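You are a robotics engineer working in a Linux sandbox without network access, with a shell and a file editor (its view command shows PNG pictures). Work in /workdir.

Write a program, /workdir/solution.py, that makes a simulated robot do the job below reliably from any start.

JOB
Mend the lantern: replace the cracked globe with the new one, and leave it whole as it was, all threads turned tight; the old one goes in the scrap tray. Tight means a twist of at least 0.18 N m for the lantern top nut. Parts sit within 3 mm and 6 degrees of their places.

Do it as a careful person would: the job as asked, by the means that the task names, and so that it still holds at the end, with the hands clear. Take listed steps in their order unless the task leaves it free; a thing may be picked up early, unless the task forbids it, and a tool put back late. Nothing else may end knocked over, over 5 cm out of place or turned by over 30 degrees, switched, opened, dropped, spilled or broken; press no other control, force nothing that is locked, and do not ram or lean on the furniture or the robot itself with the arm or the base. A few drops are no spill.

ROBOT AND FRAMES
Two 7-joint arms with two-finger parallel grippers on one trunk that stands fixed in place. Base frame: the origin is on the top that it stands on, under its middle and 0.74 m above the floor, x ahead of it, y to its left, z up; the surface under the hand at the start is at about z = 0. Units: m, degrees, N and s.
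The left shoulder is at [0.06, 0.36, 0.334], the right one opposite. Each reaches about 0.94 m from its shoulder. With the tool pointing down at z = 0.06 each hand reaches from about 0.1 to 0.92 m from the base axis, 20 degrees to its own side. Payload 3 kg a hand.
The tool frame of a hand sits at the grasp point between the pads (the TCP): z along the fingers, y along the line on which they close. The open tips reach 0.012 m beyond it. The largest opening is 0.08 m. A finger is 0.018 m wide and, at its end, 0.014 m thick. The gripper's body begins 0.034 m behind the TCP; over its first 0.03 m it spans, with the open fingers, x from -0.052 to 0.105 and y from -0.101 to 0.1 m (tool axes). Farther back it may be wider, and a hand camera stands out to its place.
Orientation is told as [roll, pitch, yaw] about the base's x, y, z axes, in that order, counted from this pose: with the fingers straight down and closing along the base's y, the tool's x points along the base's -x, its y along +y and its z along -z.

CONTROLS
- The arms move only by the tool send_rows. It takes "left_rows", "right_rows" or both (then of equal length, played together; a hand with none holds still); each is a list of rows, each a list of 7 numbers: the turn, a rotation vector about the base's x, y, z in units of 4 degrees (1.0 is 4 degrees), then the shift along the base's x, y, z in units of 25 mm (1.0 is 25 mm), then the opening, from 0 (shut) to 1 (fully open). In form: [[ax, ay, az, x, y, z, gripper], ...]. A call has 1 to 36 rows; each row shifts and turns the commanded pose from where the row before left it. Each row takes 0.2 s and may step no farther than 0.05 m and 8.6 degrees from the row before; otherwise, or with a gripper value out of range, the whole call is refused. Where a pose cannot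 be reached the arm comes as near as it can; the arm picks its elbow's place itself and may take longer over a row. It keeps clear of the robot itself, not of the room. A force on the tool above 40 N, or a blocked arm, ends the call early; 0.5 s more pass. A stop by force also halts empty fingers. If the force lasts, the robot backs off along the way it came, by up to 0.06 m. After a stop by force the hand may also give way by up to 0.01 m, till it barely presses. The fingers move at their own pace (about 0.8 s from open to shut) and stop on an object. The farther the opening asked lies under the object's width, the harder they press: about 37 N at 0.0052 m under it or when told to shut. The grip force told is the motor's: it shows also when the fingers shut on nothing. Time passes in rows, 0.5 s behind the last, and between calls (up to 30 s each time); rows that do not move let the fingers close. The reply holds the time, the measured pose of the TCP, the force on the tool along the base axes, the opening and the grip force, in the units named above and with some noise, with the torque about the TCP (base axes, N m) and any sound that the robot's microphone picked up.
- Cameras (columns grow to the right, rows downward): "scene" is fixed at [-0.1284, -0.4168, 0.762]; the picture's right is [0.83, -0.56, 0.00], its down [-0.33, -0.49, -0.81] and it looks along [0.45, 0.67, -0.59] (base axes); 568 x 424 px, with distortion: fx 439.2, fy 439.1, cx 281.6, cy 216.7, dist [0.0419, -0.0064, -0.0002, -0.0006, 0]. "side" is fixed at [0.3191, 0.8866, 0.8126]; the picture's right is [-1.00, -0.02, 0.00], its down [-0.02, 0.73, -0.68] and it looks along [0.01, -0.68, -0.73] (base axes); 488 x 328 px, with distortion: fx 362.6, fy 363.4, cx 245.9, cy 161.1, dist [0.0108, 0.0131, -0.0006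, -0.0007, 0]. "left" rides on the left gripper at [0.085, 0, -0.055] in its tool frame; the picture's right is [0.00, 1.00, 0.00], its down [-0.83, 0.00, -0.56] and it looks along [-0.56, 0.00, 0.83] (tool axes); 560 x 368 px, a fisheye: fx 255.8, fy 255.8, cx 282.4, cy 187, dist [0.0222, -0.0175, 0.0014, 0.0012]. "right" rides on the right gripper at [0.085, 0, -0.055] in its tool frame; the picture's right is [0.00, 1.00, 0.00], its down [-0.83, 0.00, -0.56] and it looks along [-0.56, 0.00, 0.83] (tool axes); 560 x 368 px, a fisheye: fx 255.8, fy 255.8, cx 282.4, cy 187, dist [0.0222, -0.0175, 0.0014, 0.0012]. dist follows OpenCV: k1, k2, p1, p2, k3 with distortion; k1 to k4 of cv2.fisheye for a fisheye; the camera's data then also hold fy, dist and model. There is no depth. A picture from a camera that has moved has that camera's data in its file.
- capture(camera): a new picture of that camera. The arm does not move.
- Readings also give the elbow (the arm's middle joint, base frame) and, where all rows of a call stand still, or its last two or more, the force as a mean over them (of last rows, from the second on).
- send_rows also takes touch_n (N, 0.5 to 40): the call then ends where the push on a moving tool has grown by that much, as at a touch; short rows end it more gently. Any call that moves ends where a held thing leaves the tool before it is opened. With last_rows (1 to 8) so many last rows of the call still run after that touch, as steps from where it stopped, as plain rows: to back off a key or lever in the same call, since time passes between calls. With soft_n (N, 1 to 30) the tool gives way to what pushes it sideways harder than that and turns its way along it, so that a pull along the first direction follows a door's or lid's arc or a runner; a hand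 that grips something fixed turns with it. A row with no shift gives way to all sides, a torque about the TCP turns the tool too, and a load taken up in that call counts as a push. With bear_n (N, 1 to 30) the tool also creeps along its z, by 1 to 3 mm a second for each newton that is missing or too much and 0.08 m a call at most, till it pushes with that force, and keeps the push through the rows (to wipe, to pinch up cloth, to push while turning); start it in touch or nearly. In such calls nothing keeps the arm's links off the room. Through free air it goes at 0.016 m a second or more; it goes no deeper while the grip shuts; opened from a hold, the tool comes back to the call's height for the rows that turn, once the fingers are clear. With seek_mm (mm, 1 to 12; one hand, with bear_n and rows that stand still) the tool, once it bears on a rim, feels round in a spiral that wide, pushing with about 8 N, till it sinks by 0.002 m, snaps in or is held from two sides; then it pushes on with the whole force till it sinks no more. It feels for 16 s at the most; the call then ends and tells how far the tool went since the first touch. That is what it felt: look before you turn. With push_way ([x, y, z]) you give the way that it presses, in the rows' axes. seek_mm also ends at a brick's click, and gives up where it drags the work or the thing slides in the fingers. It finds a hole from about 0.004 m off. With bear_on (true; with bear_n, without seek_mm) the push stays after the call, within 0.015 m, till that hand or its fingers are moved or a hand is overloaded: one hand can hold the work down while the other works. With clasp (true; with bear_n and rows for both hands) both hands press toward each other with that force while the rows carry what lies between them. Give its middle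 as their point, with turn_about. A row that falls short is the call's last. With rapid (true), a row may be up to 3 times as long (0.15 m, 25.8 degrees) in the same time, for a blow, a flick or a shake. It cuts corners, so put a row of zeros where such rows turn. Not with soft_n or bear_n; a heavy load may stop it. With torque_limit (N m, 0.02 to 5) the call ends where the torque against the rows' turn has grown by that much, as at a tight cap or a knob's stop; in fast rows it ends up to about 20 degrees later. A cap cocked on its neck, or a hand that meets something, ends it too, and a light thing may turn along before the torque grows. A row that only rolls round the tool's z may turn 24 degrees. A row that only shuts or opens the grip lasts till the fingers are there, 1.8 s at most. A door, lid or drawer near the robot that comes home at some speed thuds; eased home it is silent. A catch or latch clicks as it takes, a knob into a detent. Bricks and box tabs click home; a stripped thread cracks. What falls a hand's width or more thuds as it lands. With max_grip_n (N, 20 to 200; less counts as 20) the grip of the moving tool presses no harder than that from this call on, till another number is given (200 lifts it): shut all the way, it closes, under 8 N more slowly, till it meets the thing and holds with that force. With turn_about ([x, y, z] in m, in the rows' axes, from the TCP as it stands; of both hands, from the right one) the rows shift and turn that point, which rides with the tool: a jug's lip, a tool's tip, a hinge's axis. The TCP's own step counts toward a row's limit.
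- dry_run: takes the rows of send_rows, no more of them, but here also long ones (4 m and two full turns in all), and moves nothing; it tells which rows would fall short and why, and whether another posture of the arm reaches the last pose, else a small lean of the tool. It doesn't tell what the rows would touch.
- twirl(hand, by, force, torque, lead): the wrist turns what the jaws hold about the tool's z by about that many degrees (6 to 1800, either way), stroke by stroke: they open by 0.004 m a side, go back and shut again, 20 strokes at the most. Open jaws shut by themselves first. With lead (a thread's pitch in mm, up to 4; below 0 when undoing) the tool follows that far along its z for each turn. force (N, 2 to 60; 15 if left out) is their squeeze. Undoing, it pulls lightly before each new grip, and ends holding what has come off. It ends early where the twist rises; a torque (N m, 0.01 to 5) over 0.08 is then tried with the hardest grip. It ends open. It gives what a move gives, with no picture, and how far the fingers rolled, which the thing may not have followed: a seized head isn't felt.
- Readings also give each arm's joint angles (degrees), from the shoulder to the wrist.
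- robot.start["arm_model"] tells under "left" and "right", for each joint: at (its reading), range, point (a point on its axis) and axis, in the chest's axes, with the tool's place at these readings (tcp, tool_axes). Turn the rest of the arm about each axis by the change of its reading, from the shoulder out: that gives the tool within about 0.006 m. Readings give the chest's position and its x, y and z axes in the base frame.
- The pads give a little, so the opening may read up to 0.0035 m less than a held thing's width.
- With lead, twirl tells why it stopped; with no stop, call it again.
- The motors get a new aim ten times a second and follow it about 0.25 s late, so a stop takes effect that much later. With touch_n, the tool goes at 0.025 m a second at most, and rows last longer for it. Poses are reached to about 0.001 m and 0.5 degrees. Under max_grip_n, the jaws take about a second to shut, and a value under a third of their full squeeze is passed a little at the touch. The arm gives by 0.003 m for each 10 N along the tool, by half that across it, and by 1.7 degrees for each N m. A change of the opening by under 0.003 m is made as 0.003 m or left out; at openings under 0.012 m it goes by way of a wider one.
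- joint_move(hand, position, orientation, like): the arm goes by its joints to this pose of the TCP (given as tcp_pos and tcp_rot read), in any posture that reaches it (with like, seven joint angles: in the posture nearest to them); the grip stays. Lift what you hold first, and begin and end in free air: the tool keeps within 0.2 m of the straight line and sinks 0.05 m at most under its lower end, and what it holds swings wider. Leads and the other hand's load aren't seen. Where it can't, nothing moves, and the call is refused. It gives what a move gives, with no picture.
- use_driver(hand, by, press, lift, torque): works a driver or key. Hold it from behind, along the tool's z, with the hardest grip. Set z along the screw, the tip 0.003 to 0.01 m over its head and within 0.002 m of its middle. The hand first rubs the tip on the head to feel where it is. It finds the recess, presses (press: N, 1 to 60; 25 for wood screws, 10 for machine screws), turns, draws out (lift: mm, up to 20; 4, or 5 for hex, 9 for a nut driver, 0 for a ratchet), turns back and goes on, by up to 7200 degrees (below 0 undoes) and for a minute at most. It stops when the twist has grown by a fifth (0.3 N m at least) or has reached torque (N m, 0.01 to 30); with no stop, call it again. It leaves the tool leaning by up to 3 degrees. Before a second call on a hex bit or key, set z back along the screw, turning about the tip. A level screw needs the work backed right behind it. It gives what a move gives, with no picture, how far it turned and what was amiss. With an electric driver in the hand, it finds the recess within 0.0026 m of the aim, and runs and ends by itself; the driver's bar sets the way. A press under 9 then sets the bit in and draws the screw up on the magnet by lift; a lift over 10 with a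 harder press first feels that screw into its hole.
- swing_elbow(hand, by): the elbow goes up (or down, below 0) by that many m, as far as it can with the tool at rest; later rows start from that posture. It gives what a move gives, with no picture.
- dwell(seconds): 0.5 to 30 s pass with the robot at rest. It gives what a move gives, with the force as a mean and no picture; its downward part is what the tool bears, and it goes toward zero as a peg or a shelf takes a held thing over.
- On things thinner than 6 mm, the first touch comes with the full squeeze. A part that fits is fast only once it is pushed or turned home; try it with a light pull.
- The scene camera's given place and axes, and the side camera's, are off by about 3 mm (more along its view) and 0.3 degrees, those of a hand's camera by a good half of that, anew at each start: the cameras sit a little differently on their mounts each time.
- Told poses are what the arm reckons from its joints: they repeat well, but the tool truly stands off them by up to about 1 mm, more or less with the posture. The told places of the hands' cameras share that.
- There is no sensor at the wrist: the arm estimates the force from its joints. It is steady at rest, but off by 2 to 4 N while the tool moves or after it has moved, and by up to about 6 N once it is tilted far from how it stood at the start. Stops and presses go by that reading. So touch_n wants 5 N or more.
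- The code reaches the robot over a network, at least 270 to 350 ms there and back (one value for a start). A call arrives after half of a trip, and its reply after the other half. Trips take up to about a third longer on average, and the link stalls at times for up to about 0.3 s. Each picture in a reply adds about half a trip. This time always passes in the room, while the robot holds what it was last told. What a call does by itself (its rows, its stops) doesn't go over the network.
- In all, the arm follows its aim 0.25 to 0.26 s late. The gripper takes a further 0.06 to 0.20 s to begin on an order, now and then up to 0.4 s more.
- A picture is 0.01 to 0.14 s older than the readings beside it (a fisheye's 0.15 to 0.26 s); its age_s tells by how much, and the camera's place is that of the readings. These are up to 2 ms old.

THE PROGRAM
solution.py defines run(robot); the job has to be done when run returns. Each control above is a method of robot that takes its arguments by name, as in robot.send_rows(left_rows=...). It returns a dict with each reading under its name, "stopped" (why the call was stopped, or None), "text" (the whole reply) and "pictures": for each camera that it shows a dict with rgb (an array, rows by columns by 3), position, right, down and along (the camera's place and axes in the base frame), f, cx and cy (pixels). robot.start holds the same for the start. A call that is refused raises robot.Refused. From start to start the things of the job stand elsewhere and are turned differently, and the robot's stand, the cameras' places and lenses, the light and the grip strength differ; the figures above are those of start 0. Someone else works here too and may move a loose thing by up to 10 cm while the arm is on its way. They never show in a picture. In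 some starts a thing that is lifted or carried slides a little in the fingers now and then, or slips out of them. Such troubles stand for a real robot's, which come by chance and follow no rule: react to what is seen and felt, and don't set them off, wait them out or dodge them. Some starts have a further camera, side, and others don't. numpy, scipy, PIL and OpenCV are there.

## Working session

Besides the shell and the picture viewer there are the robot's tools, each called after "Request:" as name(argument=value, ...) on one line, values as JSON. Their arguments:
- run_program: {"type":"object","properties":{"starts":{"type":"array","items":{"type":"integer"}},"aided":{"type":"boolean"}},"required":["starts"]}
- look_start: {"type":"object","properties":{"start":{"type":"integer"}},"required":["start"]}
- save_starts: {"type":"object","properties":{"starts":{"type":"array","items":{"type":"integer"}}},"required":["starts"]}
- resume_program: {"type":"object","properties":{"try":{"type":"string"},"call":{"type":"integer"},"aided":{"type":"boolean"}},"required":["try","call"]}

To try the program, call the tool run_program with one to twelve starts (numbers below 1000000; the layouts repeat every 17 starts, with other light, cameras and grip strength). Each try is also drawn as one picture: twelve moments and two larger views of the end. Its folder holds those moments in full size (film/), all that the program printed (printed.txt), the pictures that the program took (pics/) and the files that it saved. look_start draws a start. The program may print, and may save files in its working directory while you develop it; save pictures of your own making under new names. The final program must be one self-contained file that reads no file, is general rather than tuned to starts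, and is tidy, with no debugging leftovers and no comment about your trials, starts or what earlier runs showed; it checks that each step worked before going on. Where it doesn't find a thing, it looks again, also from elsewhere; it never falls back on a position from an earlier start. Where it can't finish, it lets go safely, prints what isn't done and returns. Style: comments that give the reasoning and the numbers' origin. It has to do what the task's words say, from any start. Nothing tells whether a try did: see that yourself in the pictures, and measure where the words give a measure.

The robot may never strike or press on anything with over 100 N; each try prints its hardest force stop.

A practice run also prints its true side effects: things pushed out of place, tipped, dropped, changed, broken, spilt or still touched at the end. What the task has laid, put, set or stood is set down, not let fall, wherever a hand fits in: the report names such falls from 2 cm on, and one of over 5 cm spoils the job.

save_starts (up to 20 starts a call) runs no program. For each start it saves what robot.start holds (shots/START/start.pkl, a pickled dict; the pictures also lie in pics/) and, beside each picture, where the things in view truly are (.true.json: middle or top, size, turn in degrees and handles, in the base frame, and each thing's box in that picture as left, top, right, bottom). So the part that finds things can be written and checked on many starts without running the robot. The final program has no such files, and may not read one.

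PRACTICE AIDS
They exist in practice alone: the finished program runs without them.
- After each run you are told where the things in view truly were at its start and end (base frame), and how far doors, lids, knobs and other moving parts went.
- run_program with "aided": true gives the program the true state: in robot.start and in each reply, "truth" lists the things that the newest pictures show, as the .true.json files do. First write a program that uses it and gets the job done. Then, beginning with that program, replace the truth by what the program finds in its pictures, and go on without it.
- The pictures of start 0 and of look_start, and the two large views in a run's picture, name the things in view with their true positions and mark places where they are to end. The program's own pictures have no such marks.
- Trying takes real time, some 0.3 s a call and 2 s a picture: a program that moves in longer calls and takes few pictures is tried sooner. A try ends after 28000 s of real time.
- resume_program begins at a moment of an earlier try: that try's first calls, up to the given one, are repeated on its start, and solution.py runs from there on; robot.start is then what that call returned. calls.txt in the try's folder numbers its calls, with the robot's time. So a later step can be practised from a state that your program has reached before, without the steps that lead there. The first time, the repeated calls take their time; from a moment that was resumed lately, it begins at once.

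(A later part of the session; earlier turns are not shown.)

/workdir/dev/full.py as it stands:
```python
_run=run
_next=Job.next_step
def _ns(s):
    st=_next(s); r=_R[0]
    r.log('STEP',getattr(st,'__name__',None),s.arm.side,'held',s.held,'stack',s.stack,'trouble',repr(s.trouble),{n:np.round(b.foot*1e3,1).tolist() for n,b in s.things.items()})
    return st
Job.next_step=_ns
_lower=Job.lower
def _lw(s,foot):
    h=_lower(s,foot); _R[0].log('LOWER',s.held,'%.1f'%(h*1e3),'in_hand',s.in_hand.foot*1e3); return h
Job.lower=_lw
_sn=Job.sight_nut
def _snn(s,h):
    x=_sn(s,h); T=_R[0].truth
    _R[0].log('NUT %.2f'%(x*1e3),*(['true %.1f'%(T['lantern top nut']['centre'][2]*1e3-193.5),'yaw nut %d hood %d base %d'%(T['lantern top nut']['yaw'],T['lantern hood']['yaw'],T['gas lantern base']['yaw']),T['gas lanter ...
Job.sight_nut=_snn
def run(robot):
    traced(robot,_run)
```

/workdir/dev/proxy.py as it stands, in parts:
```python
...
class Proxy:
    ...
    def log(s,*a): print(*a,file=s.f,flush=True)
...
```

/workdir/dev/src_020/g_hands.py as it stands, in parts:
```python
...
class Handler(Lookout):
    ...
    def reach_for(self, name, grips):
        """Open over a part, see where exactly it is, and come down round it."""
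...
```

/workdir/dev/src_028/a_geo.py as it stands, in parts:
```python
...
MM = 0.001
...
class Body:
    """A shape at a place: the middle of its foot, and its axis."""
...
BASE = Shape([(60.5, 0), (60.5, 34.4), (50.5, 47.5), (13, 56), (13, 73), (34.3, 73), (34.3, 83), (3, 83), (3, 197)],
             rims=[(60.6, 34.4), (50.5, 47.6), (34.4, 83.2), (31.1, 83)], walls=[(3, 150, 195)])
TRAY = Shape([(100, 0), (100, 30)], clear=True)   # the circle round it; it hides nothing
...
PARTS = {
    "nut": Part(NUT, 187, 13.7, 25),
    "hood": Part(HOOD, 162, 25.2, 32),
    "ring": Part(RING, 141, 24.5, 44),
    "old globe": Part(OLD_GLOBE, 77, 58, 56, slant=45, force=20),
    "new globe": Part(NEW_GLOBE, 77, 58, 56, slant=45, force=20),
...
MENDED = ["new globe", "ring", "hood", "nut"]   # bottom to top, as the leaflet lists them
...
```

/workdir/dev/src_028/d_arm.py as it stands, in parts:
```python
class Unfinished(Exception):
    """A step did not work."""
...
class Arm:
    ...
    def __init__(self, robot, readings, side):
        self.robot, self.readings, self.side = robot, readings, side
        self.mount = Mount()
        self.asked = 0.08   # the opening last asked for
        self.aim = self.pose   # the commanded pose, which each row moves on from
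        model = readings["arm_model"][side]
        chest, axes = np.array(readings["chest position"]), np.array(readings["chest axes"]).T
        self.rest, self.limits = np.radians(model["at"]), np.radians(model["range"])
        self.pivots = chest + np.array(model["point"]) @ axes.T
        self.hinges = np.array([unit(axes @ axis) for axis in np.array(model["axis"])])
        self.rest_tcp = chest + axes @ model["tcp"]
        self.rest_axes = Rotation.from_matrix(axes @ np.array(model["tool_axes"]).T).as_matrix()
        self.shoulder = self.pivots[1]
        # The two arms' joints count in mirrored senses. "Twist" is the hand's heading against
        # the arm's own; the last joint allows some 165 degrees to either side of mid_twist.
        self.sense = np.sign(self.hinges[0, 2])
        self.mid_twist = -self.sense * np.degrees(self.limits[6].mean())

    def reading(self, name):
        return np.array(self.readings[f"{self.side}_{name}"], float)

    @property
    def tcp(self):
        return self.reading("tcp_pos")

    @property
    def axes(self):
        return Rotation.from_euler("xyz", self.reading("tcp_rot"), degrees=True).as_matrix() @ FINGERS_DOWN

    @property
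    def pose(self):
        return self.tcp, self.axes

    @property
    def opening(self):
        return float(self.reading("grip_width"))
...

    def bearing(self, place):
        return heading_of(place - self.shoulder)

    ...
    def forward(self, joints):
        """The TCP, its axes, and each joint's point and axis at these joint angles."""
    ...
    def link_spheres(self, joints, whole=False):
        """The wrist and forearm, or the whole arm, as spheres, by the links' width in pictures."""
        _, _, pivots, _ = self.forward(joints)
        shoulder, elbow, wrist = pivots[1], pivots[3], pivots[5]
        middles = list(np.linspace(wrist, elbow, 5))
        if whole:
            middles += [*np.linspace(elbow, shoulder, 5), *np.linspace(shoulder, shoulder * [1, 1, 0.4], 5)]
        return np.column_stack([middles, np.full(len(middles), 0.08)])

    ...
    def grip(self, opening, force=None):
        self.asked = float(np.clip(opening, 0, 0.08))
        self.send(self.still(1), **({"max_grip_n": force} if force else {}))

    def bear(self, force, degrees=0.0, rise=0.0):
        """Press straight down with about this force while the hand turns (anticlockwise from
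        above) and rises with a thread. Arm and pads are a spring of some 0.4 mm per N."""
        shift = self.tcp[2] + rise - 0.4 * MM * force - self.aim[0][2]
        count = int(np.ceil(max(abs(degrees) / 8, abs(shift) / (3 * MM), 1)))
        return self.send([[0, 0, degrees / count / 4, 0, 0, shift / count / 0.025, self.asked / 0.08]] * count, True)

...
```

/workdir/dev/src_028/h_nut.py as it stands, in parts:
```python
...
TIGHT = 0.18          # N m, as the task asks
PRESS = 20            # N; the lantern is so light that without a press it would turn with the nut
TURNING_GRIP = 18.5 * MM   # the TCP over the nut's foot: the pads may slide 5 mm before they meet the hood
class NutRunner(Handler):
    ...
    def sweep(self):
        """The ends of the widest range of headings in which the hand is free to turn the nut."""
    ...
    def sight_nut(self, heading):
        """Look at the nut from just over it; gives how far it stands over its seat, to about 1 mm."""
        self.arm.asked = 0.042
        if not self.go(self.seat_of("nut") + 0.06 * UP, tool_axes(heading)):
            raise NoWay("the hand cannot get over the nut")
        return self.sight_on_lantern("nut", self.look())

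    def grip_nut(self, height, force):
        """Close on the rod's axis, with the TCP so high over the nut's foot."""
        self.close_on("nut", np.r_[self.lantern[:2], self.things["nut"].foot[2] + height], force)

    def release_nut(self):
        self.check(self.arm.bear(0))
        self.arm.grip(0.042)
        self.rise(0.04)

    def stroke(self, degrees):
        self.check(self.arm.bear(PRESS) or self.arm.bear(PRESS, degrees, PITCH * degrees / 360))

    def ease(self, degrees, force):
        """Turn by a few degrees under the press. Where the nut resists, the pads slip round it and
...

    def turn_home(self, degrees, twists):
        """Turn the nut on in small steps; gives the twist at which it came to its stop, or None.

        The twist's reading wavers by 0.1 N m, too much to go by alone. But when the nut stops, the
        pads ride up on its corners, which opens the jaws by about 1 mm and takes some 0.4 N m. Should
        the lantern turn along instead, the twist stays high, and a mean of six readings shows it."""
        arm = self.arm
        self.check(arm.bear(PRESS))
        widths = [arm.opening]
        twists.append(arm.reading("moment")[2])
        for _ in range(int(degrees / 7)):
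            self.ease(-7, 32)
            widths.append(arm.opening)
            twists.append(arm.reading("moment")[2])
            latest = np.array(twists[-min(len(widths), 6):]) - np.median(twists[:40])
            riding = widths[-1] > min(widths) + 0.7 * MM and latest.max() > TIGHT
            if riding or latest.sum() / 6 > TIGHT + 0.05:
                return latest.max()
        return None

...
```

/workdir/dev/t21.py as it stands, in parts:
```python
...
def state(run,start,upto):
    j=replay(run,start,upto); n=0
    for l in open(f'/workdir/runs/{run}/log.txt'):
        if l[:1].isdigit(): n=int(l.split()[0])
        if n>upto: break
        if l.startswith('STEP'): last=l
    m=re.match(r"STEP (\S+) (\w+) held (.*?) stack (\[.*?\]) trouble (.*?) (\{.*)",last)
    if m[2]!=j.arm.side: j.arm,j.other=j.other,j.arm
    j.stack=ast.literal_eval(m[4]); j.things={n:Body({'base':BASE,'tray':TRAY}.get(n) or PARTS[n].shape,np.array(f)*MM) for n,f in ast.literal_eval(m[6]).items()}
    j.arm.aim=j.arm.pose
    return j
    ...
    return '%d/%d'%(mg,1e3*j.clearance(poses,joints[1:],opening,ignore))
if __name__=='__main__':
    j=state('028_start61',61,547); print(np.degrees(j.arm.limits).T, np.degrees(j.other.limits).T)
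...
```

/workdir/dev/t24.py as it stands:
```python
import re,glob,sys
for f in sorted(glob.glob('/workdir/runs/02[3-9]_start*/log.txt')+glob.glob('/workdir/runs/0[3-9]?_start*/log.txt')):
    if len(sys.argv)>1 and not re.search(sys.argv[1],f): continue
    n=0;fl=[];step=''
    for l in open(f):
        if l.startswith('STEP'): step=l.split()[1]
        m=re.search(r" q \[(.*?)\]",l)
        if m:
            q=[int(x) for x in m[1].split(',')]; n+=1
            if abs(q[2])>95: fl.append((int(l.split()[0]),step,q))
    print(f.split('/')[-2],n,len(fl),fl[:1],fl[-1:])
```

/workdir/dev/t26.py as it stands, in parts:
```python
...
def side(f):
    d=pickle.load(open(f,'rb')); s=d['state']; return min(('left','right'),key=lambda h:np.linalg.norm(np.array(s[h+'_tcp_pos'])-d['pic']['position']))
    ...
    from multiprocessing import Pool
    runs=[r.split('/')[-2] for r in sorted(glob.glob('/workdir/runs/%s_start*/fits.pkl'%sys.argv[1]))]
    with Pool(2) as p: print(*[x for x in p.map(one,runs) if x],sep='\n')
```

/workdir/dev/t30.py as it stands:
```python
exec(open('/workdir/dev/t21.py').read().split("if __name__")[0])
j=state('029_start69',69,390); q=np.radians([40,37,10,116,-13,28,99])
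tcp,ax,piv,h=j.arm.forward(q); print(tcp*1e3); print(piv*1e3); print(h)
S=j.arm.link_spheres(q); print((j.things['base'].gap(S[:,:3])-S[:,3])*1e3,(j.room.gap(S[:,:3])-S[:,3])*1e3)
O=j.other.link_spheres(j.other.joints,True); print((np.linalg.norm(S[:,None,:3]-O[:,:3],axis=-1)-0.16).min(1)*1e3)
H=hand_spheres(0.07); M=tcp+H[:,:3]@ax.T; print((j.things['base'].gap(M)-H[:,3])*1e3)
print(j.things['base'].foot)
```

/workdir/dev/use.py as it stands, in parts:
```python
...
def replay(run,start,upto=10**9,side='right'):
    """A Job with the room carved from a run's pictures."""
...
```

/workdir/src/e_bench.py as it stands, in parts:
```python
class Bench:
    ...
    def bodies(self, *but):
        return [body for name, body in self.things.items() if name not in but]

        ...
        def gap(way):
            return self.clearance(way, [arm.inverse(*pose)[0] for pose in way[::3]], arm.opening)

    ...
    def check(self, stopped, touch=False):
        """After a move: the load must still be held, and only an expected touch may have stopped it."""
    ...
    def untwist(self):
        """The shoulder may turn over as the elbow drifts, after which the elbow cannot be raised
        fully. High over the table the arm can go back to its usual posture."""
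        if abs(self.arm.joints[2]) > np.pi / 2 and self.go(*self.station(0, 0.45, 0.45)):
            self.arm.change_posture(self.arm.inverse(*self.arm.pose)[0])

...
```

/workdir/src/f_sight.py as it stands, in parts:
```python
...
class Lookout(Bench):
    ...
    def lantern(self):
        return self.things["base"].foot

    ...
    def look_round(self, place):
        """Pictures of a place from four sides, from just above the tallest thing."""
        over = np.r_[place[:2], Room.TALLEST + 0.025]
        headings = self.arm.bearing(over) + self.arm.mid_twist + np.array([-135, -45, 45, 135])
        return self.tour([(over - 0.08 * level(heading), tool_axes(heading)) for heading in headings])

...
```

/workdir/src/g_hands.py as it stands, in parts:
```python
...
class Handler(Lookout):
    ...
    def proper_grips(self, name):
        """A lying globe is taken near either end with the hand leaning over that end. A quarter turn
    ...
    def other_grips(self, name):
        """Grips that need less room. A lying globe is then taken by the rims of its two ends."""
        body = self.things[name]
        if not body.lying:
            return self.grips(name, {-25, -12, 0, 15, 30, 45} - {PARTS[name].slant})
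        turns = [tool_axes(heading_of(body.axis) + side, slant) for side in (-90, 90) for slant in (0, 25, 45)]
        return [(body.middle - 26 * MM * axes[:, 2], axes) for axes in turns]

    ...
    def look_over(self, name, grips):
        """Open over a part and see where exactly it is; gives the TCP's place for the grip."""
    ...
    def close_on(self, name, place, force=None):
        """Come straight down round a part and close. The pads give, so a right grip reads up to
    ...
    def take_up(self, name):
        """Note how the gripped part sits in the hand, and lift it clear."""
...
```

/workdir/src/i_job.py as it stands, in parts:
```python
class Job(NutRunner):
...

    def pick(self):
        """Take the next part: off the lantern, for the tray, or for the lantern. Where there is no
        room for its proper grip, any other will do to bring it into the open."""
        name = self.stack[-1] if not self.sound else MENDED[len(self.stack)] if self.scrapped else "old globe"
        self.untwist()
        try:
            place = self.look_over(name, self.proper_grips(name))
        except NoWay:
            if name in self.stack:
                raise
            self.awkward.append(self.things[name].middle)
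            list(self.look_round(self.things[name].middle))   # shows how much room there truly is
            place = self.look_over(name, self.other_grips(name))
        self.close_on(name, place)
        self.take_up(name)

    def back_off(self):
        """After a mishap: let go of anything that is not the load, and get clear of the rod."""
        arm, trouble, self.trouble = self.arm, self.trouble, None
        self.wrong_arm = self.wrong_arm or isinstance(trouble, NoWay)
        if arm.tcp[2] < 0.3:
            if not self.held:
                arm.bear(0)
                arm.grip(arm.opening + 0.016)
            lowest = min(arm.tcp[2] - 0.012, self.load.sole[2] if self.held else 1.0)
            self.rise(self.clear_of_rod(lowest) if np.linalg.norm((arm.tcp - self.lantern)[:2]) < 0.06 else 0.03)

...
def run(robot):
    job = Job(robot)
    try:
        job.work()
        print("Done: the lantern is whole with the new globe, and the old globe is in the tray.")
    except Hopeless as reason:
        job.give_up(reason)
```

```bash
cd /workdir && python3 - <<'EOF'
def sub(f,a,b):
    s=open(f).read(); assert s.count(a)==1,(f,a,s.count(a)); open(f,'w').write(s.replace(a,b))
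D='src/d_arm.py'
sub(D,'''        self.aim = self.pose   # the commanded pose, which each row moves on from
''','''        self.aim = self.pose   # the commanded pose, which each row moves on from
        self.idle_torques = []   # what was read about the vertical with empty jaws
''')
sub(D,'''    def bearing(self, place):
''','''    @property
    def torque(self):
        """The torque on the hand about the vertical, less the reading's offset of up to 0.16 N m."""
        return self.reading("moment")[2] - np.median(self.idle_torques[-50:])

    def bearing(self, place):
''')
sub(D,'''        """The wrist and forearm, or the whole arm, as spheres, by the links' width in pictures."""
        _, _, pivots, _ = self.forward(joints)
        shoulder, elbow, wrist = pivots[1], pivots[3], pivots[5]
        middles = list(np.linspace(wrist, elbow, 5))
''','''        """The wrist and forearm, or the whole arm, as spheres, by the links' width in pictures.
        The forearm bends out round the wrist, to 135 mm on the side of the other arm."""
        _, _, pivots, hinges = self.forward(joints)
        shoulder, elbow, wrist = pivots[1], pivots[3], pivots[5]
        middles = list(np.linspace(wrist, elbow, 5))
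        middles += [middles[i] + out * self.sense * hinges[5] for i, out in enumerate((0.065, 0.045))]
''')
sub(D,'''        self.aim = self.pose
        return reply
''','''        self.aim = self.pose
        if self.reading("grip_force") < 5:
            self.idle_torques.append(self.reading("moment")[2])
        return reply
''')
H='src/h_nut.py'
s=open(H).read(); a=s.index('    def turn_home(')
open(H,'w').write(s[:a]+'''    def turn_home(self, degrees, force):
        """Turn the nut on in small steps; gives the twist that it stood at its stop, or None.

        Each reading errs by some 0.08 N m, so one alone proves nothing. The stop is met when readings
        in a row exceed the asked twist by 0.2 N m in all; with a free nut they come to 0.08 at most."""
        self.check(self.arm.bear(PRESS))
        twists = []
        for _ in range(int(degrees / 7)):
            self.ease(-7, force)
            twists.append(self.arm.torque)
            excess = sum(twists) - TIGHT * len(twists)
            if excess > 0.2:
                return np.mean(twists)
            if excess < 0:
                twists = []
        return None

    def tighten(self):
        """Run the nut down, in long strokes while it is over 2 mm from its seat, until two strokes
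        in a row have met its stop. The squeeze is kept to 32 N, so that at the stop the pads slip
        before the lantern does; only if nine turns have not done, the hardest one is used."""
        (first, last), stops = self.sweep(), []
        for turns in np.arange(0, 12, (last - first) / 360):
            height, force = self.sight_nut(last), 32 if turns < 9 else 200
            if len(stops) == 2:
                break
            self.grip_nut(TURNING_GRIP, force)
            if height > 2 * MM and not stops:
                self.stroke(first - last)
            else:
                twist = self.turn_home(last - first, force)
                stops = stops + [twist] if twist else []
            self.release_nut()
        self.tight = len(stops) == 2 and height < 2.5 * MM
        if not self.tight:
            self.askew = True
            raise Unfinished("the nut does not run down to its seat")
        print(f"The nut is tight: it stood a twist of {stops[0]:.2f} and then of {stops[1]:.2f} N m.")
''')
sub(H,'''        self.arm.asked = 0.042
''','''        self.arm.asked = 0.042
        self.untwist()
''')
EOF
python3 dev/lint.py; python3 dev/t30.py | sed -n '16,17p'; python3 dev/t24.py 029 | cut -c1-110; grep -c joint_move runs/029_start*/log.txt | tr '\n' ' '; grep -h joint_move runs/029_start{52,59,66,69}/log.txt | cut -c1-200
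```

```text
[ 43.26  91.61 170.67 259.75 352.75 -15.08  66.01] [102.89 155.49 208.96 260.21 291.38 148.38 177.07]
[312.35 328.75 354.17 396.01 450.9  249.99 287.56]
029_start52 476 96 [(128, 'take_nut_off', [-38, 14, 103, 136, -18, 48, -141])] [(270, 'pick', [-106, 5, 109, 1
029_start56 606 0 [] []
029_start59 597 96 [(161, 'take_nut_off', [-26, 55, 98, 132, -58, 73, -118])] [(303, 'pick', [-98, 8, 103, 100
029_start61 4021 19 [(324, 'pick', [-32, -28, 96, 139, -42, 10, -86])] [(353, 'pick', [-100, 7, 104, 100, -5, 
029_start63 548 52 [(123, 'take_nut_off', [-9, 59, 96, 126, -61, 76, -135])] [(536, 'pick', [-111, 5, 113, 101
029_start66 470 84 [(160, 'take_nut_off', [-24, 58, 99, 132, -60, 75, -129])] [(286, 'pick', [-97, 9, 102, 100
029_start67 463 0 [] []
029_start68 532 0 [] []
029_start69 504 118 [(118, 'take_nut_off', [-25, 52, 96, 132, -57, 70, -120])] [(289, 'pick', [-96, 11, 102, 1
029_start70 459 95 [(104, 'take_nut_off', [-36, 3, 109, 134, -5, 48, -174])] [(241, 'take_nut_off', [-46, 0, 1
029_start76 499 74 [(172, 'take_nut_off', [-35, 25, 101, 137, -32, 53, -136])] [(283, 'pick', [-104, 6, 107, 1
029_start78 456 0 [] []
runs/029_start52/log.txt:2 runs/029_start56/log.txt:3 runs/029_start59/log.txt:2 runs/029_start61/log.txt:2 runs/029_start63/log.txt:3 runs/029_start66/log.txt:2 runs/029_start67/log.txt:1 runs/029_start68/log.txt:1 runs/029_start69/log.txt:2 runs/029_start70/log.txt:1 runs/029_start76/log.txt:2 runs/029_start78/log.txt:1 7 t8.8 joint_move l 0  [-0.1975, 0.8052, 0.7056] [0.0, 0.1, 119.8] F [-1.2, -0.5, -0.7] Mz -0.12 w 0.08 0.2 q [-118, 20, -3, 30, 1, 130, -1] 
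271 t428.6 joint_move r 0  [0.5092, -0.361, 0.4504] [0.1, 27.0, 0.2] F [0.4, 0.2, -0.3] Mz 0.1 w 0.0502 0.1 q [-25, -2, 24, 101, 0, 108, -1] 
8 t9.2 joint_move l 0  [-0.1974, 0.8054, 0.7056] [0.2, 0.1, 120.1] F [0.6, -1.2, 2.0] Mz -0.02 w 0.08 0.0 q [-115, 20, -10, 30, 4, 130, -1] 
304 t481.4 joint_move r 0  [0.5095, -0.3592, 0.4508] [0.0, 26.9, -0.1] F [0.0, 1.3, -0.6] Mz 0.03 w 0.0494 0.0 q [-25, -2, 25, 101, 1, 108, 0] 
7 t8.9 joint_move l 0  [-0.1981, 0.8063, 0.7054] [0.0, -0.1, 120.1] F [-1.1, -0.4, 1.8] Mz 0.08 w 0.0799 0.1 q [-114, 20, -12, 31, 5, 130, -2] 
287 t453.4 joint_move r 0  [0.5089, -0.3602, 0.4507] [0.3, 27.3, 0.3] F [0.4, -0.2, -0.6] Mz -0.06 w 0.0491 0.0 q [-26, -2, 25, 100, 1, 108, -1] 
7 t9.3 joint_move l 0  [-0.1974, 0.8059, 0.7061] [0.2, -0.2, 119.9] F [1.7, -1.0, -0.6] Mz 0.0 w 0.0801 0.0 q [-116, 20, -6, 31, 2, 129, -1] 
290 t464.5 joint_move r 0  [0.5093, -0.3599, 0.4504] [-0.3, 26.9, -0.1] F [-2.0, -0.2, -3.3] Mz -0.16 w 0.0493 0.2 q [-19, -2, 19, 101, 0, 108, 0] 
```

```bash
cd /workdir && cat > dev/t32.py <<'EOF'
exec(open('/workdir/dev/t21.py').read().split("if __name__")[0])
import sys
def one(run):
    s=int(run.split('start')[1]); j=replay(run,s,70); out={}
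    arms={a.side[0]:a for a in(j.arm,j.other)}; step=''
    for l in open(f'/workdir/runs/{run}/log.txt'):
        if l.startswith('STEP'):
            m=re.match(r"STEP (\S+) (\w+) held (.*?) stack (\[.*?\]) trouble (.*?) (\{.*)",l); step=m[1]+':'+m[3]
            j.things={n:Body({'base':BASE,'tray':TRAY}.get(n) or PARTS[n].shape,np.array(f)*MM) for n,f in ast.literal_eval(m[6]).items()}
        m=re.match(r"(\d+) t\S+ send_rows (.) .* q \[(.*?)\]",l)
        if m and int(m[1])<900 and 'base' in j.things and int(m[1])>70:
            S=arms[m[2]].link_spheres(np.radians([int(x) for x in m[3].split(',')]))[5:]
            g=min((b.gap(S[:,:3])-S[:,3]).min() for b in j.bodies()); r=(j.room.gap(S[:,:3])-S[:,3]).min()
            if min(g,r)<0.012 and min(g,r)<out.get(step,(0,1,1))[1]: out[step]=(int(m[1]),round(min(g,r),3),'room' if r<g else 'thing')
    return run+' '+str({k:(v[0],int(v[1]*1e3),v[2]) for k,v in out.items()})
if __name__=='__main__':
    from multiprocessing import Pool
    runs=[r.split('/')[-2] for r in sorted(glob.glob('/workdir/runs/%s_start*/fits.pkl'%sys.argv[1]))]
    with Pool(2) as p: print(*p.map(one,runs),sep='\n')
EOF
timeout 570 python3 dev/t32.py '02[89]'
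```

```text
028_start46 {'put_aside:nut': (273, -4, 'thing'), 'put_aside:hood': (298, -6, 'thing'), 'pick:None': (751, 3, 'thing')}
028_start52 {'put_aside:nut': (266, 1, 'thing'), 'pick:None': (369, 7, 'thing')}
028_start54 {}
028_start55 {'put_aside:ring': (332, -32, 'room'), 'pick:None': (430, -37, 'room')}
028_start56 {}
028_start57 {}
028_start58 {'put_aside:ring': (300, -65, 'room'), 'pick:None': (394, -39, 'room')}
028_start59 {'put_aside:nut': (304, -13, 'thing'), 'put_aside:ring': (352, -2, 'thing'), 'pick:None': (366, 7, 'room')}
028_start60 {'pick:None': (429, -3, 'room')}
028_start61 {'scrap:old globe': (347, 3, 'room')}
028_start62 {'put_aside:nut': (299, -46, 'room'), 'pick:None': (475, -42, 'room')}
028_start64 {'pick:None': (441, 10, 'thing')}
029_start52 {'put_aside:nut': (260, 3, 'thing'), 'pick:None': (372, 7, 'thing')}
029_start56 {}
029_start59 {'put_aside:nut': (292, -15, 'thing'), 'pick:None': (446, 4, 'thing')}
029_start61 {'scrap:old globe': (342, 2, 'room'), 'pick:None': (372, 3, 'room')}
029_start63 {'put_aside:nut': (263, 2, 'thing')}
029_start66 {'put_aside:nut': (278, -24, 'thing')}
029_start67 {'pick:None': (309, 8, 'room')}
029_start68 {'pick:None': (354, 8, 'room'), 'seat:new globe': (389, 7, 'room')}
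029_start69 {'put_aside:nut': (278, 2, 'thing'), 'put_aside:ring': (332, -10, 'thing'), 'pick:None': (392, -15, 'thing'), 'back_off:None': (394, -15, 'thing')}
029_start70 {}
029_start76 {'put_aside:nut': (276, -17, 'thing'), 'pick:None': (381, -9, 'thing')}
029_start78 {'pick:None': (348, 11, 'room')}
```

```bash
cd /workdir && python3 - <<'EOF'
J='src/i_job.py'
s=open(J).read(); a=s.index('    def pick(self):'); b=s.index('    def back_off(')
open(J,'w').write(s[:a]+'''    def reach_for(self, name):
        """Open over a part, and give the place for the grip. Space that no picture has covered counts
        as solid, so a look round may make room. If there is still none for the proper grip, any
        other will do to bring the part into the open."""
        try:
            return self.look_over(name, self.proper_grips(name))
        except NoWay:
            list(self.look_round(self.things[name].middle))
        try:
            return self.look_over(name, self.proper_grips(name))
        except NoWay:
            if name in self.stack:
                raise
            self.awkward.append(self.things[name].middle)
        return self.look_over(name, self.other_grips(name))

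    def pick(self):
        """Take the next part: off the lantern, for the tray, or for the lantern."""
        name = self.stack[-1] if not self.sound else MENDED[len(self.stack)] if self.scrapped else "old globe"
        self.untwist()
        self.close_on(name, self.reach_for(name))
        self.take_up(name)

'''+s[b:])
EOF
python3 dev/lint.py; dev/build.sh full.py
```

```text
(no output)
```

Request:
run_program(starts=[61,69,71,72,73,74,75,77,79,81,82,97], aided=true)

```text
start 61: the program ran to its end; ended at 1285 s after 806 calls; force stops 0; side effects: none; picture: runs/030_start61/film.png
truly, at the start (base frame, m): gas lantern base middle [0.31, 0.141, 0.099], turned -71.0 degrees; new globe middle [0.245, 0.342, 0.035], turned -81.0 degrees; lantern hood middle [0.31, 0.141, 0.174], turned -71.0 degrees; lantern top nut middle [0.31, 0.141, 0.193], turned -71.0 degrees; cracked globe middle [0.31, 0.141, 0.112], turned -71.0 degrees; scrap tray top [0.27, -0.06, 0.004], turned -90.0 degrees
truly, at the end (base frame, m): gas lantern base middle [0.308, 0.145, 0.099], turned -71.0 degrees; new globe middle [0.309, 0.146, 0.112], turned 131.0 degrees; lantern hood middle [0.308, 0.145, 0.174], turned 152.0 degrees; lantern top nut middle [0.308, 0.145, 0.193], turned -2.0 degrees; cracked globe middle [0.272, -0.065, 0.039], turned 132.0 degrees; scrap tray top [0.27, -0.06, 0.004], turned -90.0 degrees; scrap tray middle [0.27, -0.06, 0.015], turned -90.0 degrees; leaflet middle [0.611, 0.326, 0.133], turned -90.0 degrees
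Trying again: the hood is not where it was.
The nut is tight: it stood a twist of 0.26 and then of 0.31 N m.
Done: the lantern is whole with the new globe, and the old globe is in the tray.

start 69: the program ran to its end; ended at 1212 s after 768 calls; force stops 0; side effects: none; picture: runs/030_start69/film.png
truly, at the start (base frame, m): gas lantern base middle [0.278, 0.079, 0.099], turned -42.0 degrees; new globe middle [0.123, 0.197, 0.035], turned -84.0 degrees; lantern hood middle [0.278, 0.079, 0.174], turned -42.0 degrees; lantern top nut middle [0.278, 0.079, 0.193], turned -42.0 degrees; cracked globe middle [0.278, 0.079, 0.112], turned -42.0 degrees; scrap tray top [0.27, -0.16, 0.004], turned -90.0 degrees; leaflet middle [0.607, 0.33, 0.133], turned -87.0 degrees
truly, at the end (base frame, m): gas lantern base middle [0.29, 0.091, 0.099], turned -35.0 degrees; new globe middle [0.29, 0.092, 0.112], turned -111.0 degrees; lantern hood middle [0.29, 0.091, 0.174], turned -35.0 degrees; lantern top nut middle [0.29, 0.091, 0.193], turned -18.0 degrees; cracked globe middle [0.271, -0.163, 0.039], turned -34.0 degrees; scrap tray top [0.27, -0.16, 0.004], turned -90.0 degrees; scrap tray middle [0.27, -0.16, 0.015], turned -90.0 degrees; leaflet middle [0.607, 0.33, 0.133], turned -87.0 degrees
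The nut is tight: it stood a twist of 0.30 and then of 0.27 N m.
Done: the lantern is whole with the new globe, and the old globe is in the tray.

start 71: the program ran to its end; ended at 1137 s after 712 calls; force stops 0; side effects: none; picture: runs/030_start71/film.png
truly, at the start (base frame, m): gas lantern base middle [0.378, 0.156, 0.099], turned -60.0 degrees; new globe middle [0.214, 0.275, 0.035], turned -71.0 degrees; lantern hood middle [0.378, 0.156, 0.174], turned -60.0 degrees; lantern top nut middle [0.378, 0.156, 0.193], turned -60.0 degrees; cracked globe middle [0.378, 0.156, 0.112], turned -60.0 degrees; scrap tray top [0.27, -0.06, 0.004], turned -90.0 degrees; leaflet middle [0.595, 0.45, 0.133], turned -95.0 degrees
truly, at the end (base frame, m): gas lantern base middle [0.385, 0.158, 0.099], turned -58.0 degrees; new globe middle [0.385, 0.157, 0.112], turned 14.0 degrees; lantern hood middle [0.384, 0.158, 0.174], turned -52.0 degrees; lantern top nut middle [0.385, 0.158, 0.193], turned -79.0 degrees; cracked globe middle [0.275, -0.066, 0.039], turned -135.0 degrees; scrap tray top [0.27, -0.06, 0.004], turned -90.0 degrees; scrap tray middle [0.27, -0.06, 0.015], turned -90.0 degrees; leaflet middle [0.595, 0.45, 0.133], turned -95.0 degrees
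Trying again: the hood slipped out of the fingers.
The nut is tight: it stood a twist of 0.29 and then of 0.30 N m.
Done: the lantern is whole with the new globe, and the old globe is in the tray.

start 72: the program ran to its end; ended at 898 s after 554 calls; force stops 0; side effects: none; picture: runs/030_start72/film.png
truly, at the start (base frame, m): gas lantern base middle [0.275, 0.11, 0.099], turned -62.0 degrees; new globe middle [0.218, 0.18, 0.035], turned -88.0 degrees; lantern hood middle [0.275, 0.11, 0.174], turned -62.0 degrees; lantern top nut middle [0.275, 0.11, 0.193], turned -62.0 degrees; cracked globe middle [0.275, 0.11, 0.112], turned -62.0 degrees; scrap tray top [0.27, -0.16, 0.004], turned -90.0 degrees; leaflet middle [0.562, 0.245, 0.133], turned -77.0 degrees
truly, at the end (base frame, m): gas lantern base middle [0.283, 0.115, 0.099], turned -52.0 degrees; new globe middle [0.404, 0.075, 0.035], turned -19.0 degrees; vent ring middle [0.484, -0.264, 0.011], turned -107.0 degrees; lantern hood middle [0.503, -0.125, 0.013], turned -89.0 degrees; lantern top nut middle [0.402, -0.004, 0.007], turned -62.0 degrees; cracked globe middle [0.271, -0.16, 0.039], turned -74.0 degrees; scrap tray top [0.27, -0.16, 0.004], turned -90.0 degrees; leaflet middle [0.562, 0.245, 0.133], turned -77.0 degrees; scrap tray middle [0.27, -0.16, 0.015], turned -90.0 degrees
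Trying again: the old globe slipped out of the fingers.
Trying again: the new globe met something on its way down.
Trying again: the new globe met something on its way down.
Trying again: the new globe met something on its way down.
Trying again: the new globe met something on its way down.
While stopping: the new globe met something on its way down.
Not done, as again and again the new globe met something on its way down: the new globe is not on the lantern; the ring is not on the lantern; the hood is not on the lantern; the nut is not on the lantern; the nut is not tight.

start 73: the program ran to its end; ended at 1272 s after 863 calls; force stops 0; side effects: none; picture: runs/030_start73/film.png
truly, at the start (base frame, m): gas lantern base middle [0.548, 0.17, 0.099], turned 25.0 degrees; new globe middle [0.406, 0.009, 0.035], turned 64.0 degrees; vent ring middle [0.548, 0.17, 0.152], turned 25.0 degrees; lantern hood middle [0.548, 0.17, 0.174], turned 25.0 degrees; lantern top nut middle [0.548, 0.17, 0.193], turned 25.0 degrees; cracked globe middle [0.548, 0.17, 0.112], turned 25.0 degrees; scrap tray top [0.38, 0.31, 0.004], turned 90.0 degrees; leaflet middle [0.179, -0.02, 0.133], turned 87.0 degrees
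truly, at the end (base frame, m): gas lantern base middle [0.547, 0.169, 0.099], turned 23.0 degrees; new globe middle [0.547, 0.169, 0.112], turned 85.0 degrees; vent ring middle [0.547, 0.169, 0.151], turned 136.0 degrees; lantern hood middle [0.547, 0.169, 0.174], turned 32.0 degrees; lantern top nut middle [0.547, 0.169, 0.193], turned -122.0 degrees; cracked globe middle [0.377, 0.294, 0.039], turned 31.0 degrees; scrap tray top [0.38, 0.31, 0.004], turned 90.0 degrees; scrap tray middle [0.38, 0.31, 0.015], turned 90.0 degrees
Trying again: the right hand finds no clear way to [0.38 0.3  0.06].
Trying again: the old globe is not where it was.
The nut is tight: it stood a twist of 0.30 and then of 0.41 N m.
Done: the lantern is whole with the new globe, and the old globe is in the tray.

start 74: the program ran to its end; ended at 1111 s after 746 calls; force stops 0; side effects: none; picture: runs/030_start74/film.png
truly, at the start (base frame, m): gas lantern base middle [0.197, 0.097, 0.099], turned -111.0 degrees; new globe middle [0.283, 0.17, 0.035], turned -72.0 degrees; vent ring middle [0.197, 0.097, 0.152], turned -111.0 degrees; lantern hood middle [0.197, 0.097, 0.174], turned -111.0 degrees; lantern top nut middle [0.197, 0.097, 0.193], turned -111.0 degrees; cracked globe middle [0.197, 0.097, 0.112], turned -111.0 degrees; scrap tray top [0.32, -0.11, 0.004], turned -90.0 degrees; leaflet middle [0.61, 0.366, 0.133], turned -100.0 degrees
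truly, at the end (base frame, m): gas lantern base middle [0.208, 0.105, 0.099], turned -106.0 degrees; new globe middle [0.208, 0.105, 0.112], turned -72.0 degrees; vent ring middle [0.207, 0.105, 0.151], turned -105.0 degrees; lantern hood middle [0.207, 0.105, 0.174], turned -77.0 degrees; lantern top nut middle [0.208, 0.105, 0.193], turned -90.0 degrees; cracked globe middle [0.319, -0.111, 0.039], turned -114.0 degrees; scrap tray top [0.32, -0.11, 0.004], turned -90.0 degrees; scrap tray middle [0.32, -0.11, 0.015], turned -90.0 degrees
The nut is tight: it stood a twist of 0.24 and then of 0.34 N m.
Done: the lantern is whole with the new globe, and the old globe is in the tray.

start 75: the program ran to its end; ended at 1204 s after 763 calls; force stops 0; side effects: none; picture: runs/030_start75/film.png
truly, at the start (base frame, m): gas lantern base middle [0.3, 0.071, 0.099], turned -43.0 degrees; new globe middle [0.272, 0.202, 0.035], turned -60.0 degrees; lantern hood middle [0.3, 0.071, 0.174], turned -43.0 degrees; lantern top nut middle [0.3, 0.071, 0.193], turned -43.0 degrees; cracked globe middle [0.3, 0.071, 0.112], turned -43.0 degrees; scrap tray top [0.27, -0.16, 0.004], turned -90.0 degrees; leaflet middle [0.529, 0.247, 0.133], turned -89.0 degrees
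truly, at the end (base frame, m): gas lantern base middle [0.303, 0.075, 0.099], turned -41.0 degrees; new globe middle [0.303, 0.074, 0.112], turned -11.0 degrees; lantern hood middle [0.303, 0.075, 0.174], turned -41.0 degrees; lantern top nut middle [0.303, 0.075, 0.193], turned -145.0 degrees; cracked globe middle [0.27, -0.164, 0.039], turned -102.0 degrees; scrap tray top [0.27, -0.16, 0.004], turned -90.0 degrees; leaflet middle [0.529, 0.247, 0.133], turned -89.0 degrees; scrap tray middle [0.27, -0.16, 0.015], turned -90.0 degrees
The nut is tight: it stood a twist of 0.27 and then of 0.32 N m.
Done: the lantern is whole with the new globe, and the old globe is in the tray.

start 77: the program ran to its end; ended at 1258 s after 765 calls; force stops 0; side effects: none; picture: runs/030_start77/film.png
truly, at the start (base frame, m): gas lantern base middle [0.273, 0.08, 0.099], turned -138.0 degrees; new globe middle [0.383, 0.065, 0.035], turned -108.0 degrees; lantern hood middle [0.273, 0.08, 0.174], turned -138.0 degrees; lantern top nut middle [0.273, 0.08, 0.193], turned -138.0 degrees; cracked globe middle [0.273, 0.08, 0.112], turned -138.0 degrees; scrap tray top [0.255, -0.147, 0.004], turned 62.0 degrees; leaflet middle [0.62, 0.203, 0.133], turned -104.0 degrees
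truly, at the end (base frame, m): gas lantern base middle [0.282, 0.102, 0.099], turned -121.0 degrees; new globe middle [0.282, 0.102, 0.112], turned -90.0 degrees; lantern hood middle [0.282, 0.102, 0.174], turned -122.0 degrees; lantern top nut middle [0.282, 0.102, 0.193], turned 79.0 degrees; cracked globe middle [0.255, -0.146, 0.039], turned -129.0 degrees; scrap tray top [0.255, -0.147, 0.004], turned 62.0 degrees; scrap tray middle [0.255, -0.147, 0.015], turned 62.0 degrees; leaflet middle [0.62, 0.203, 0.133], turned -104.0 degrees
The nut is tight: it stood a twist of 0.25 and then of 0.35 N m.
Done: the lantern is whole with the new globe, and the old globe is in the tray.

start 79: the program ran to its end; ended at 1173 s after 766 calls; force stops 0; side effects: none; picture: runs/030_start79/film.png
truly, at the start (base frame, m): gas lantern base middle [0.376, 0.183, 0.099], turned -49.0 degrees; new globe middle [0.415, 0.283, 0.035], turned -75.0 degrees; lantern hood middle [0.376, 0.183, 0.174], turned -49.0 degrees; lantern top nut middle [0.376, 0.183, 0.193], turned -49.0 degrees; cracked globe middle [0.376, 0.183, 0.112], turned -49.0 degrees; scrap tray top [0.32, -0.06, 0.004], turned -90.0 degrees; leaflet middle [0.623, 0.269, 0.133], turned -85.0 degrees
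truly, at the end (base frame, m): gas lantern base middle [0.383, 0.197, 0.099], turned -42.0 degrees; new globe middle [0.383, 0.197, 0.112], turned -87.0 degrees; lantern hood middle [0.383, 0.197, 0.174], turned -42.0 degrees; lantern top nut middle [0.383, 0.197, 0.193], turned -91.0 degrees; cracked globe middle [0.32, -0.063, 0.039], turned -43.0 degrees; scrap tray top [0.32, -0.06, 0.004], turned -90.0 degrees; leaflet middle [0.623, 0.269, 0.133], turned -85.0 degrees; scrap tray middle [0.32, -0.06, 0.015], turned -90.0 degrees
Trying again: the nut is not where it was.
The nut is tight: it stood a twist of 0.34 and then of 0.30 N m.
Done: the lantern is whole with the new globe, and the old globe is in the tray.

start 81: the program ran to its end; ended at 1155 s after 757 calls; force stops 0; side effects: none; picture: runs/030_start81/film.png
truly, at the start (base frame, m): gas lantern base middle [0.202, 0.092, 0.099], turned -93.0 degrees; new globe middle [0.295, 0.15, 0.035], turned -65.0 degrees; vent ring middle [0.202, 0.092, 0.152], turned -93.0 degrees; lantern hood middle [0.202, 0.092, 0.174], turned -93.0 degrees; lantern top nut middle [0.202, 0.092, 0.193], turned -93.0 degrees; cracked globe middle [0.202, 0.092, 0.112], turned -93.0 degrees; scrap tray top [0.352, -0.135, 0.004], turned 110.0 degrees; leaflet middle [0.561, 0.239, 0.133], turned -70.0 degrees
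truly, at the end (base frame, m): gas lantern base middle [0.214, 0.103, 0.099], turned -98.0 degrees; new globe middle [0.214, 0.103, 0.112], turned -72.0 degrees; vent ring middle [0.214, 0.103, 0.151], turned -64.0 degrees; lantern hood middle [0.214, 0.103, 0.174], turned -83.0 degrees; lantern top nut middle [0.214, 0.103, 0.193], turned -40.0 degrees; cracked globe middle [0.35, -0.136, 0.039], turned -122.0 degrees; scrap tray top [0.352, -0.135, 0.004], turned 110.0 degrees; scrap tray middle [0.352, -0.135, 0.015], turned 110.0 degrees; leaflet middle [0.561, 0.239, 0.133], turned -70.0 degrees
The nut is tight: it stood a twist of 0.26 and then of 0.38 N m.
Done: the lantern is whole with the new globe, and the old globe is in the tray.

start 82: the program ran to its end; ended at 1269 s after 797 calls; force stops 0; side effects: none; picture: runs/030_start82/film.png
truly, at the start (base frame, m): gas lantern base middle [0.236, 0.13, 0.099], turned -114.0 degrees; new globe middle [0.267, 0.216, 0.035], turned -122.0 degrees; vent ring middle [0.236, 0.13, 0.152], turned -114.0 degrees; lantern hood middle [0.236, 0.13, 0.174], turned -114.0 degrees; lantern top nut middle [0.236, 0.13, 0.193], turned -114.0 degrees; cracked globe middle [0.236, 0.13, 0.112], turned -114.0 degrees; scrap tray top [0.22, -0.21, 0.004], turned -90.0 degrees; leaflet middle [0.516, 0.277, 0.133], turned -98.0 degrees
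truly, at the end (base frame, m): gas lantern base middle [0.234, 0.133, 0.099], turned -115.0 degrees; new globe middle [0.235, 0.133, 0.112], turned -156.0 degrees; lantern hood middle [0.234, 0.133, 0.174], turned -113.0 degrees; lantern top nut middle [0.234, 0.133, 0.193], turned -162.0 degrees; cracked globe middle [0.223, -0.212, 0.039], turned -49.0 degrees; scrap tray top [0.22, -0.21, 0.004], turned -90.0 degrees; leaflet middle [0.516, 0.277, 0.133], turned -98.0 degrees; scrap tray middle [0.22, -0.21, 0.015], turned -90.0 degrees
Trying again: the ring is not where it was.
The nut is tight: it stood a twist of 0.32 and then of 0.41 N m.
Done: the lantern is whole with the new globe, and the old globe is in the tray.

start 97: the program ran to its end; ended at 1451 s after 929 calls; force stops 0; side effects: none; picture: runs/030_start97/film.png
truly, at the start (base frame, m): gas lantern base middle [0.193, 0.136, 0.099], turned -149.0 degrees; new globe middle [0.486, 0.175, 0.028], turned -11.0 degrees; lantern hood middle [0.193, 0.136, 0.175], turned -149.0 degrees; lantern top nut middle [0.193, 0.136, 0.193], turned -149.0 degrees; cracked globe middle [0.194, 0.136, 0.112], turned -150.0 degrees; scrap tray top [0.27, -0.16, 0.004], turned -90.0 degrees; leaflet middle [0.605, 0.242, 0.133], turned -81.0 degrees
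truly, at the end (base frame, m): gas lantern base middle [0.204, 0.154, 0.099], turned -141.0 degrees; new globe middle [0.204, 0.153, 0.112], turned -8.0 degrees; lantern hood middle [0.204, 0.153, 0.174], turned -125.0 degrees; lantern top nut middle [0.204, 0.154, 0.193], turned -157.0 degrees; cracked globe middle [0.272, -0.161, 0.039], turned -148.0 degrees; scrap tray top [0.27, -0.16, 0.004], turned -90.0 degrees; scrap tray middle [0.27, -0.16, 0.015], turned -90.0 degrees
Trying again: the nut slipped out of the fingers.
Trying again: the nut is not where it was.
The nut is tight: it stood a twist of 0.31 and then of 0.32 N m.
Done: the lantern is whole with the new globe, and the old globe is in the tray.
```

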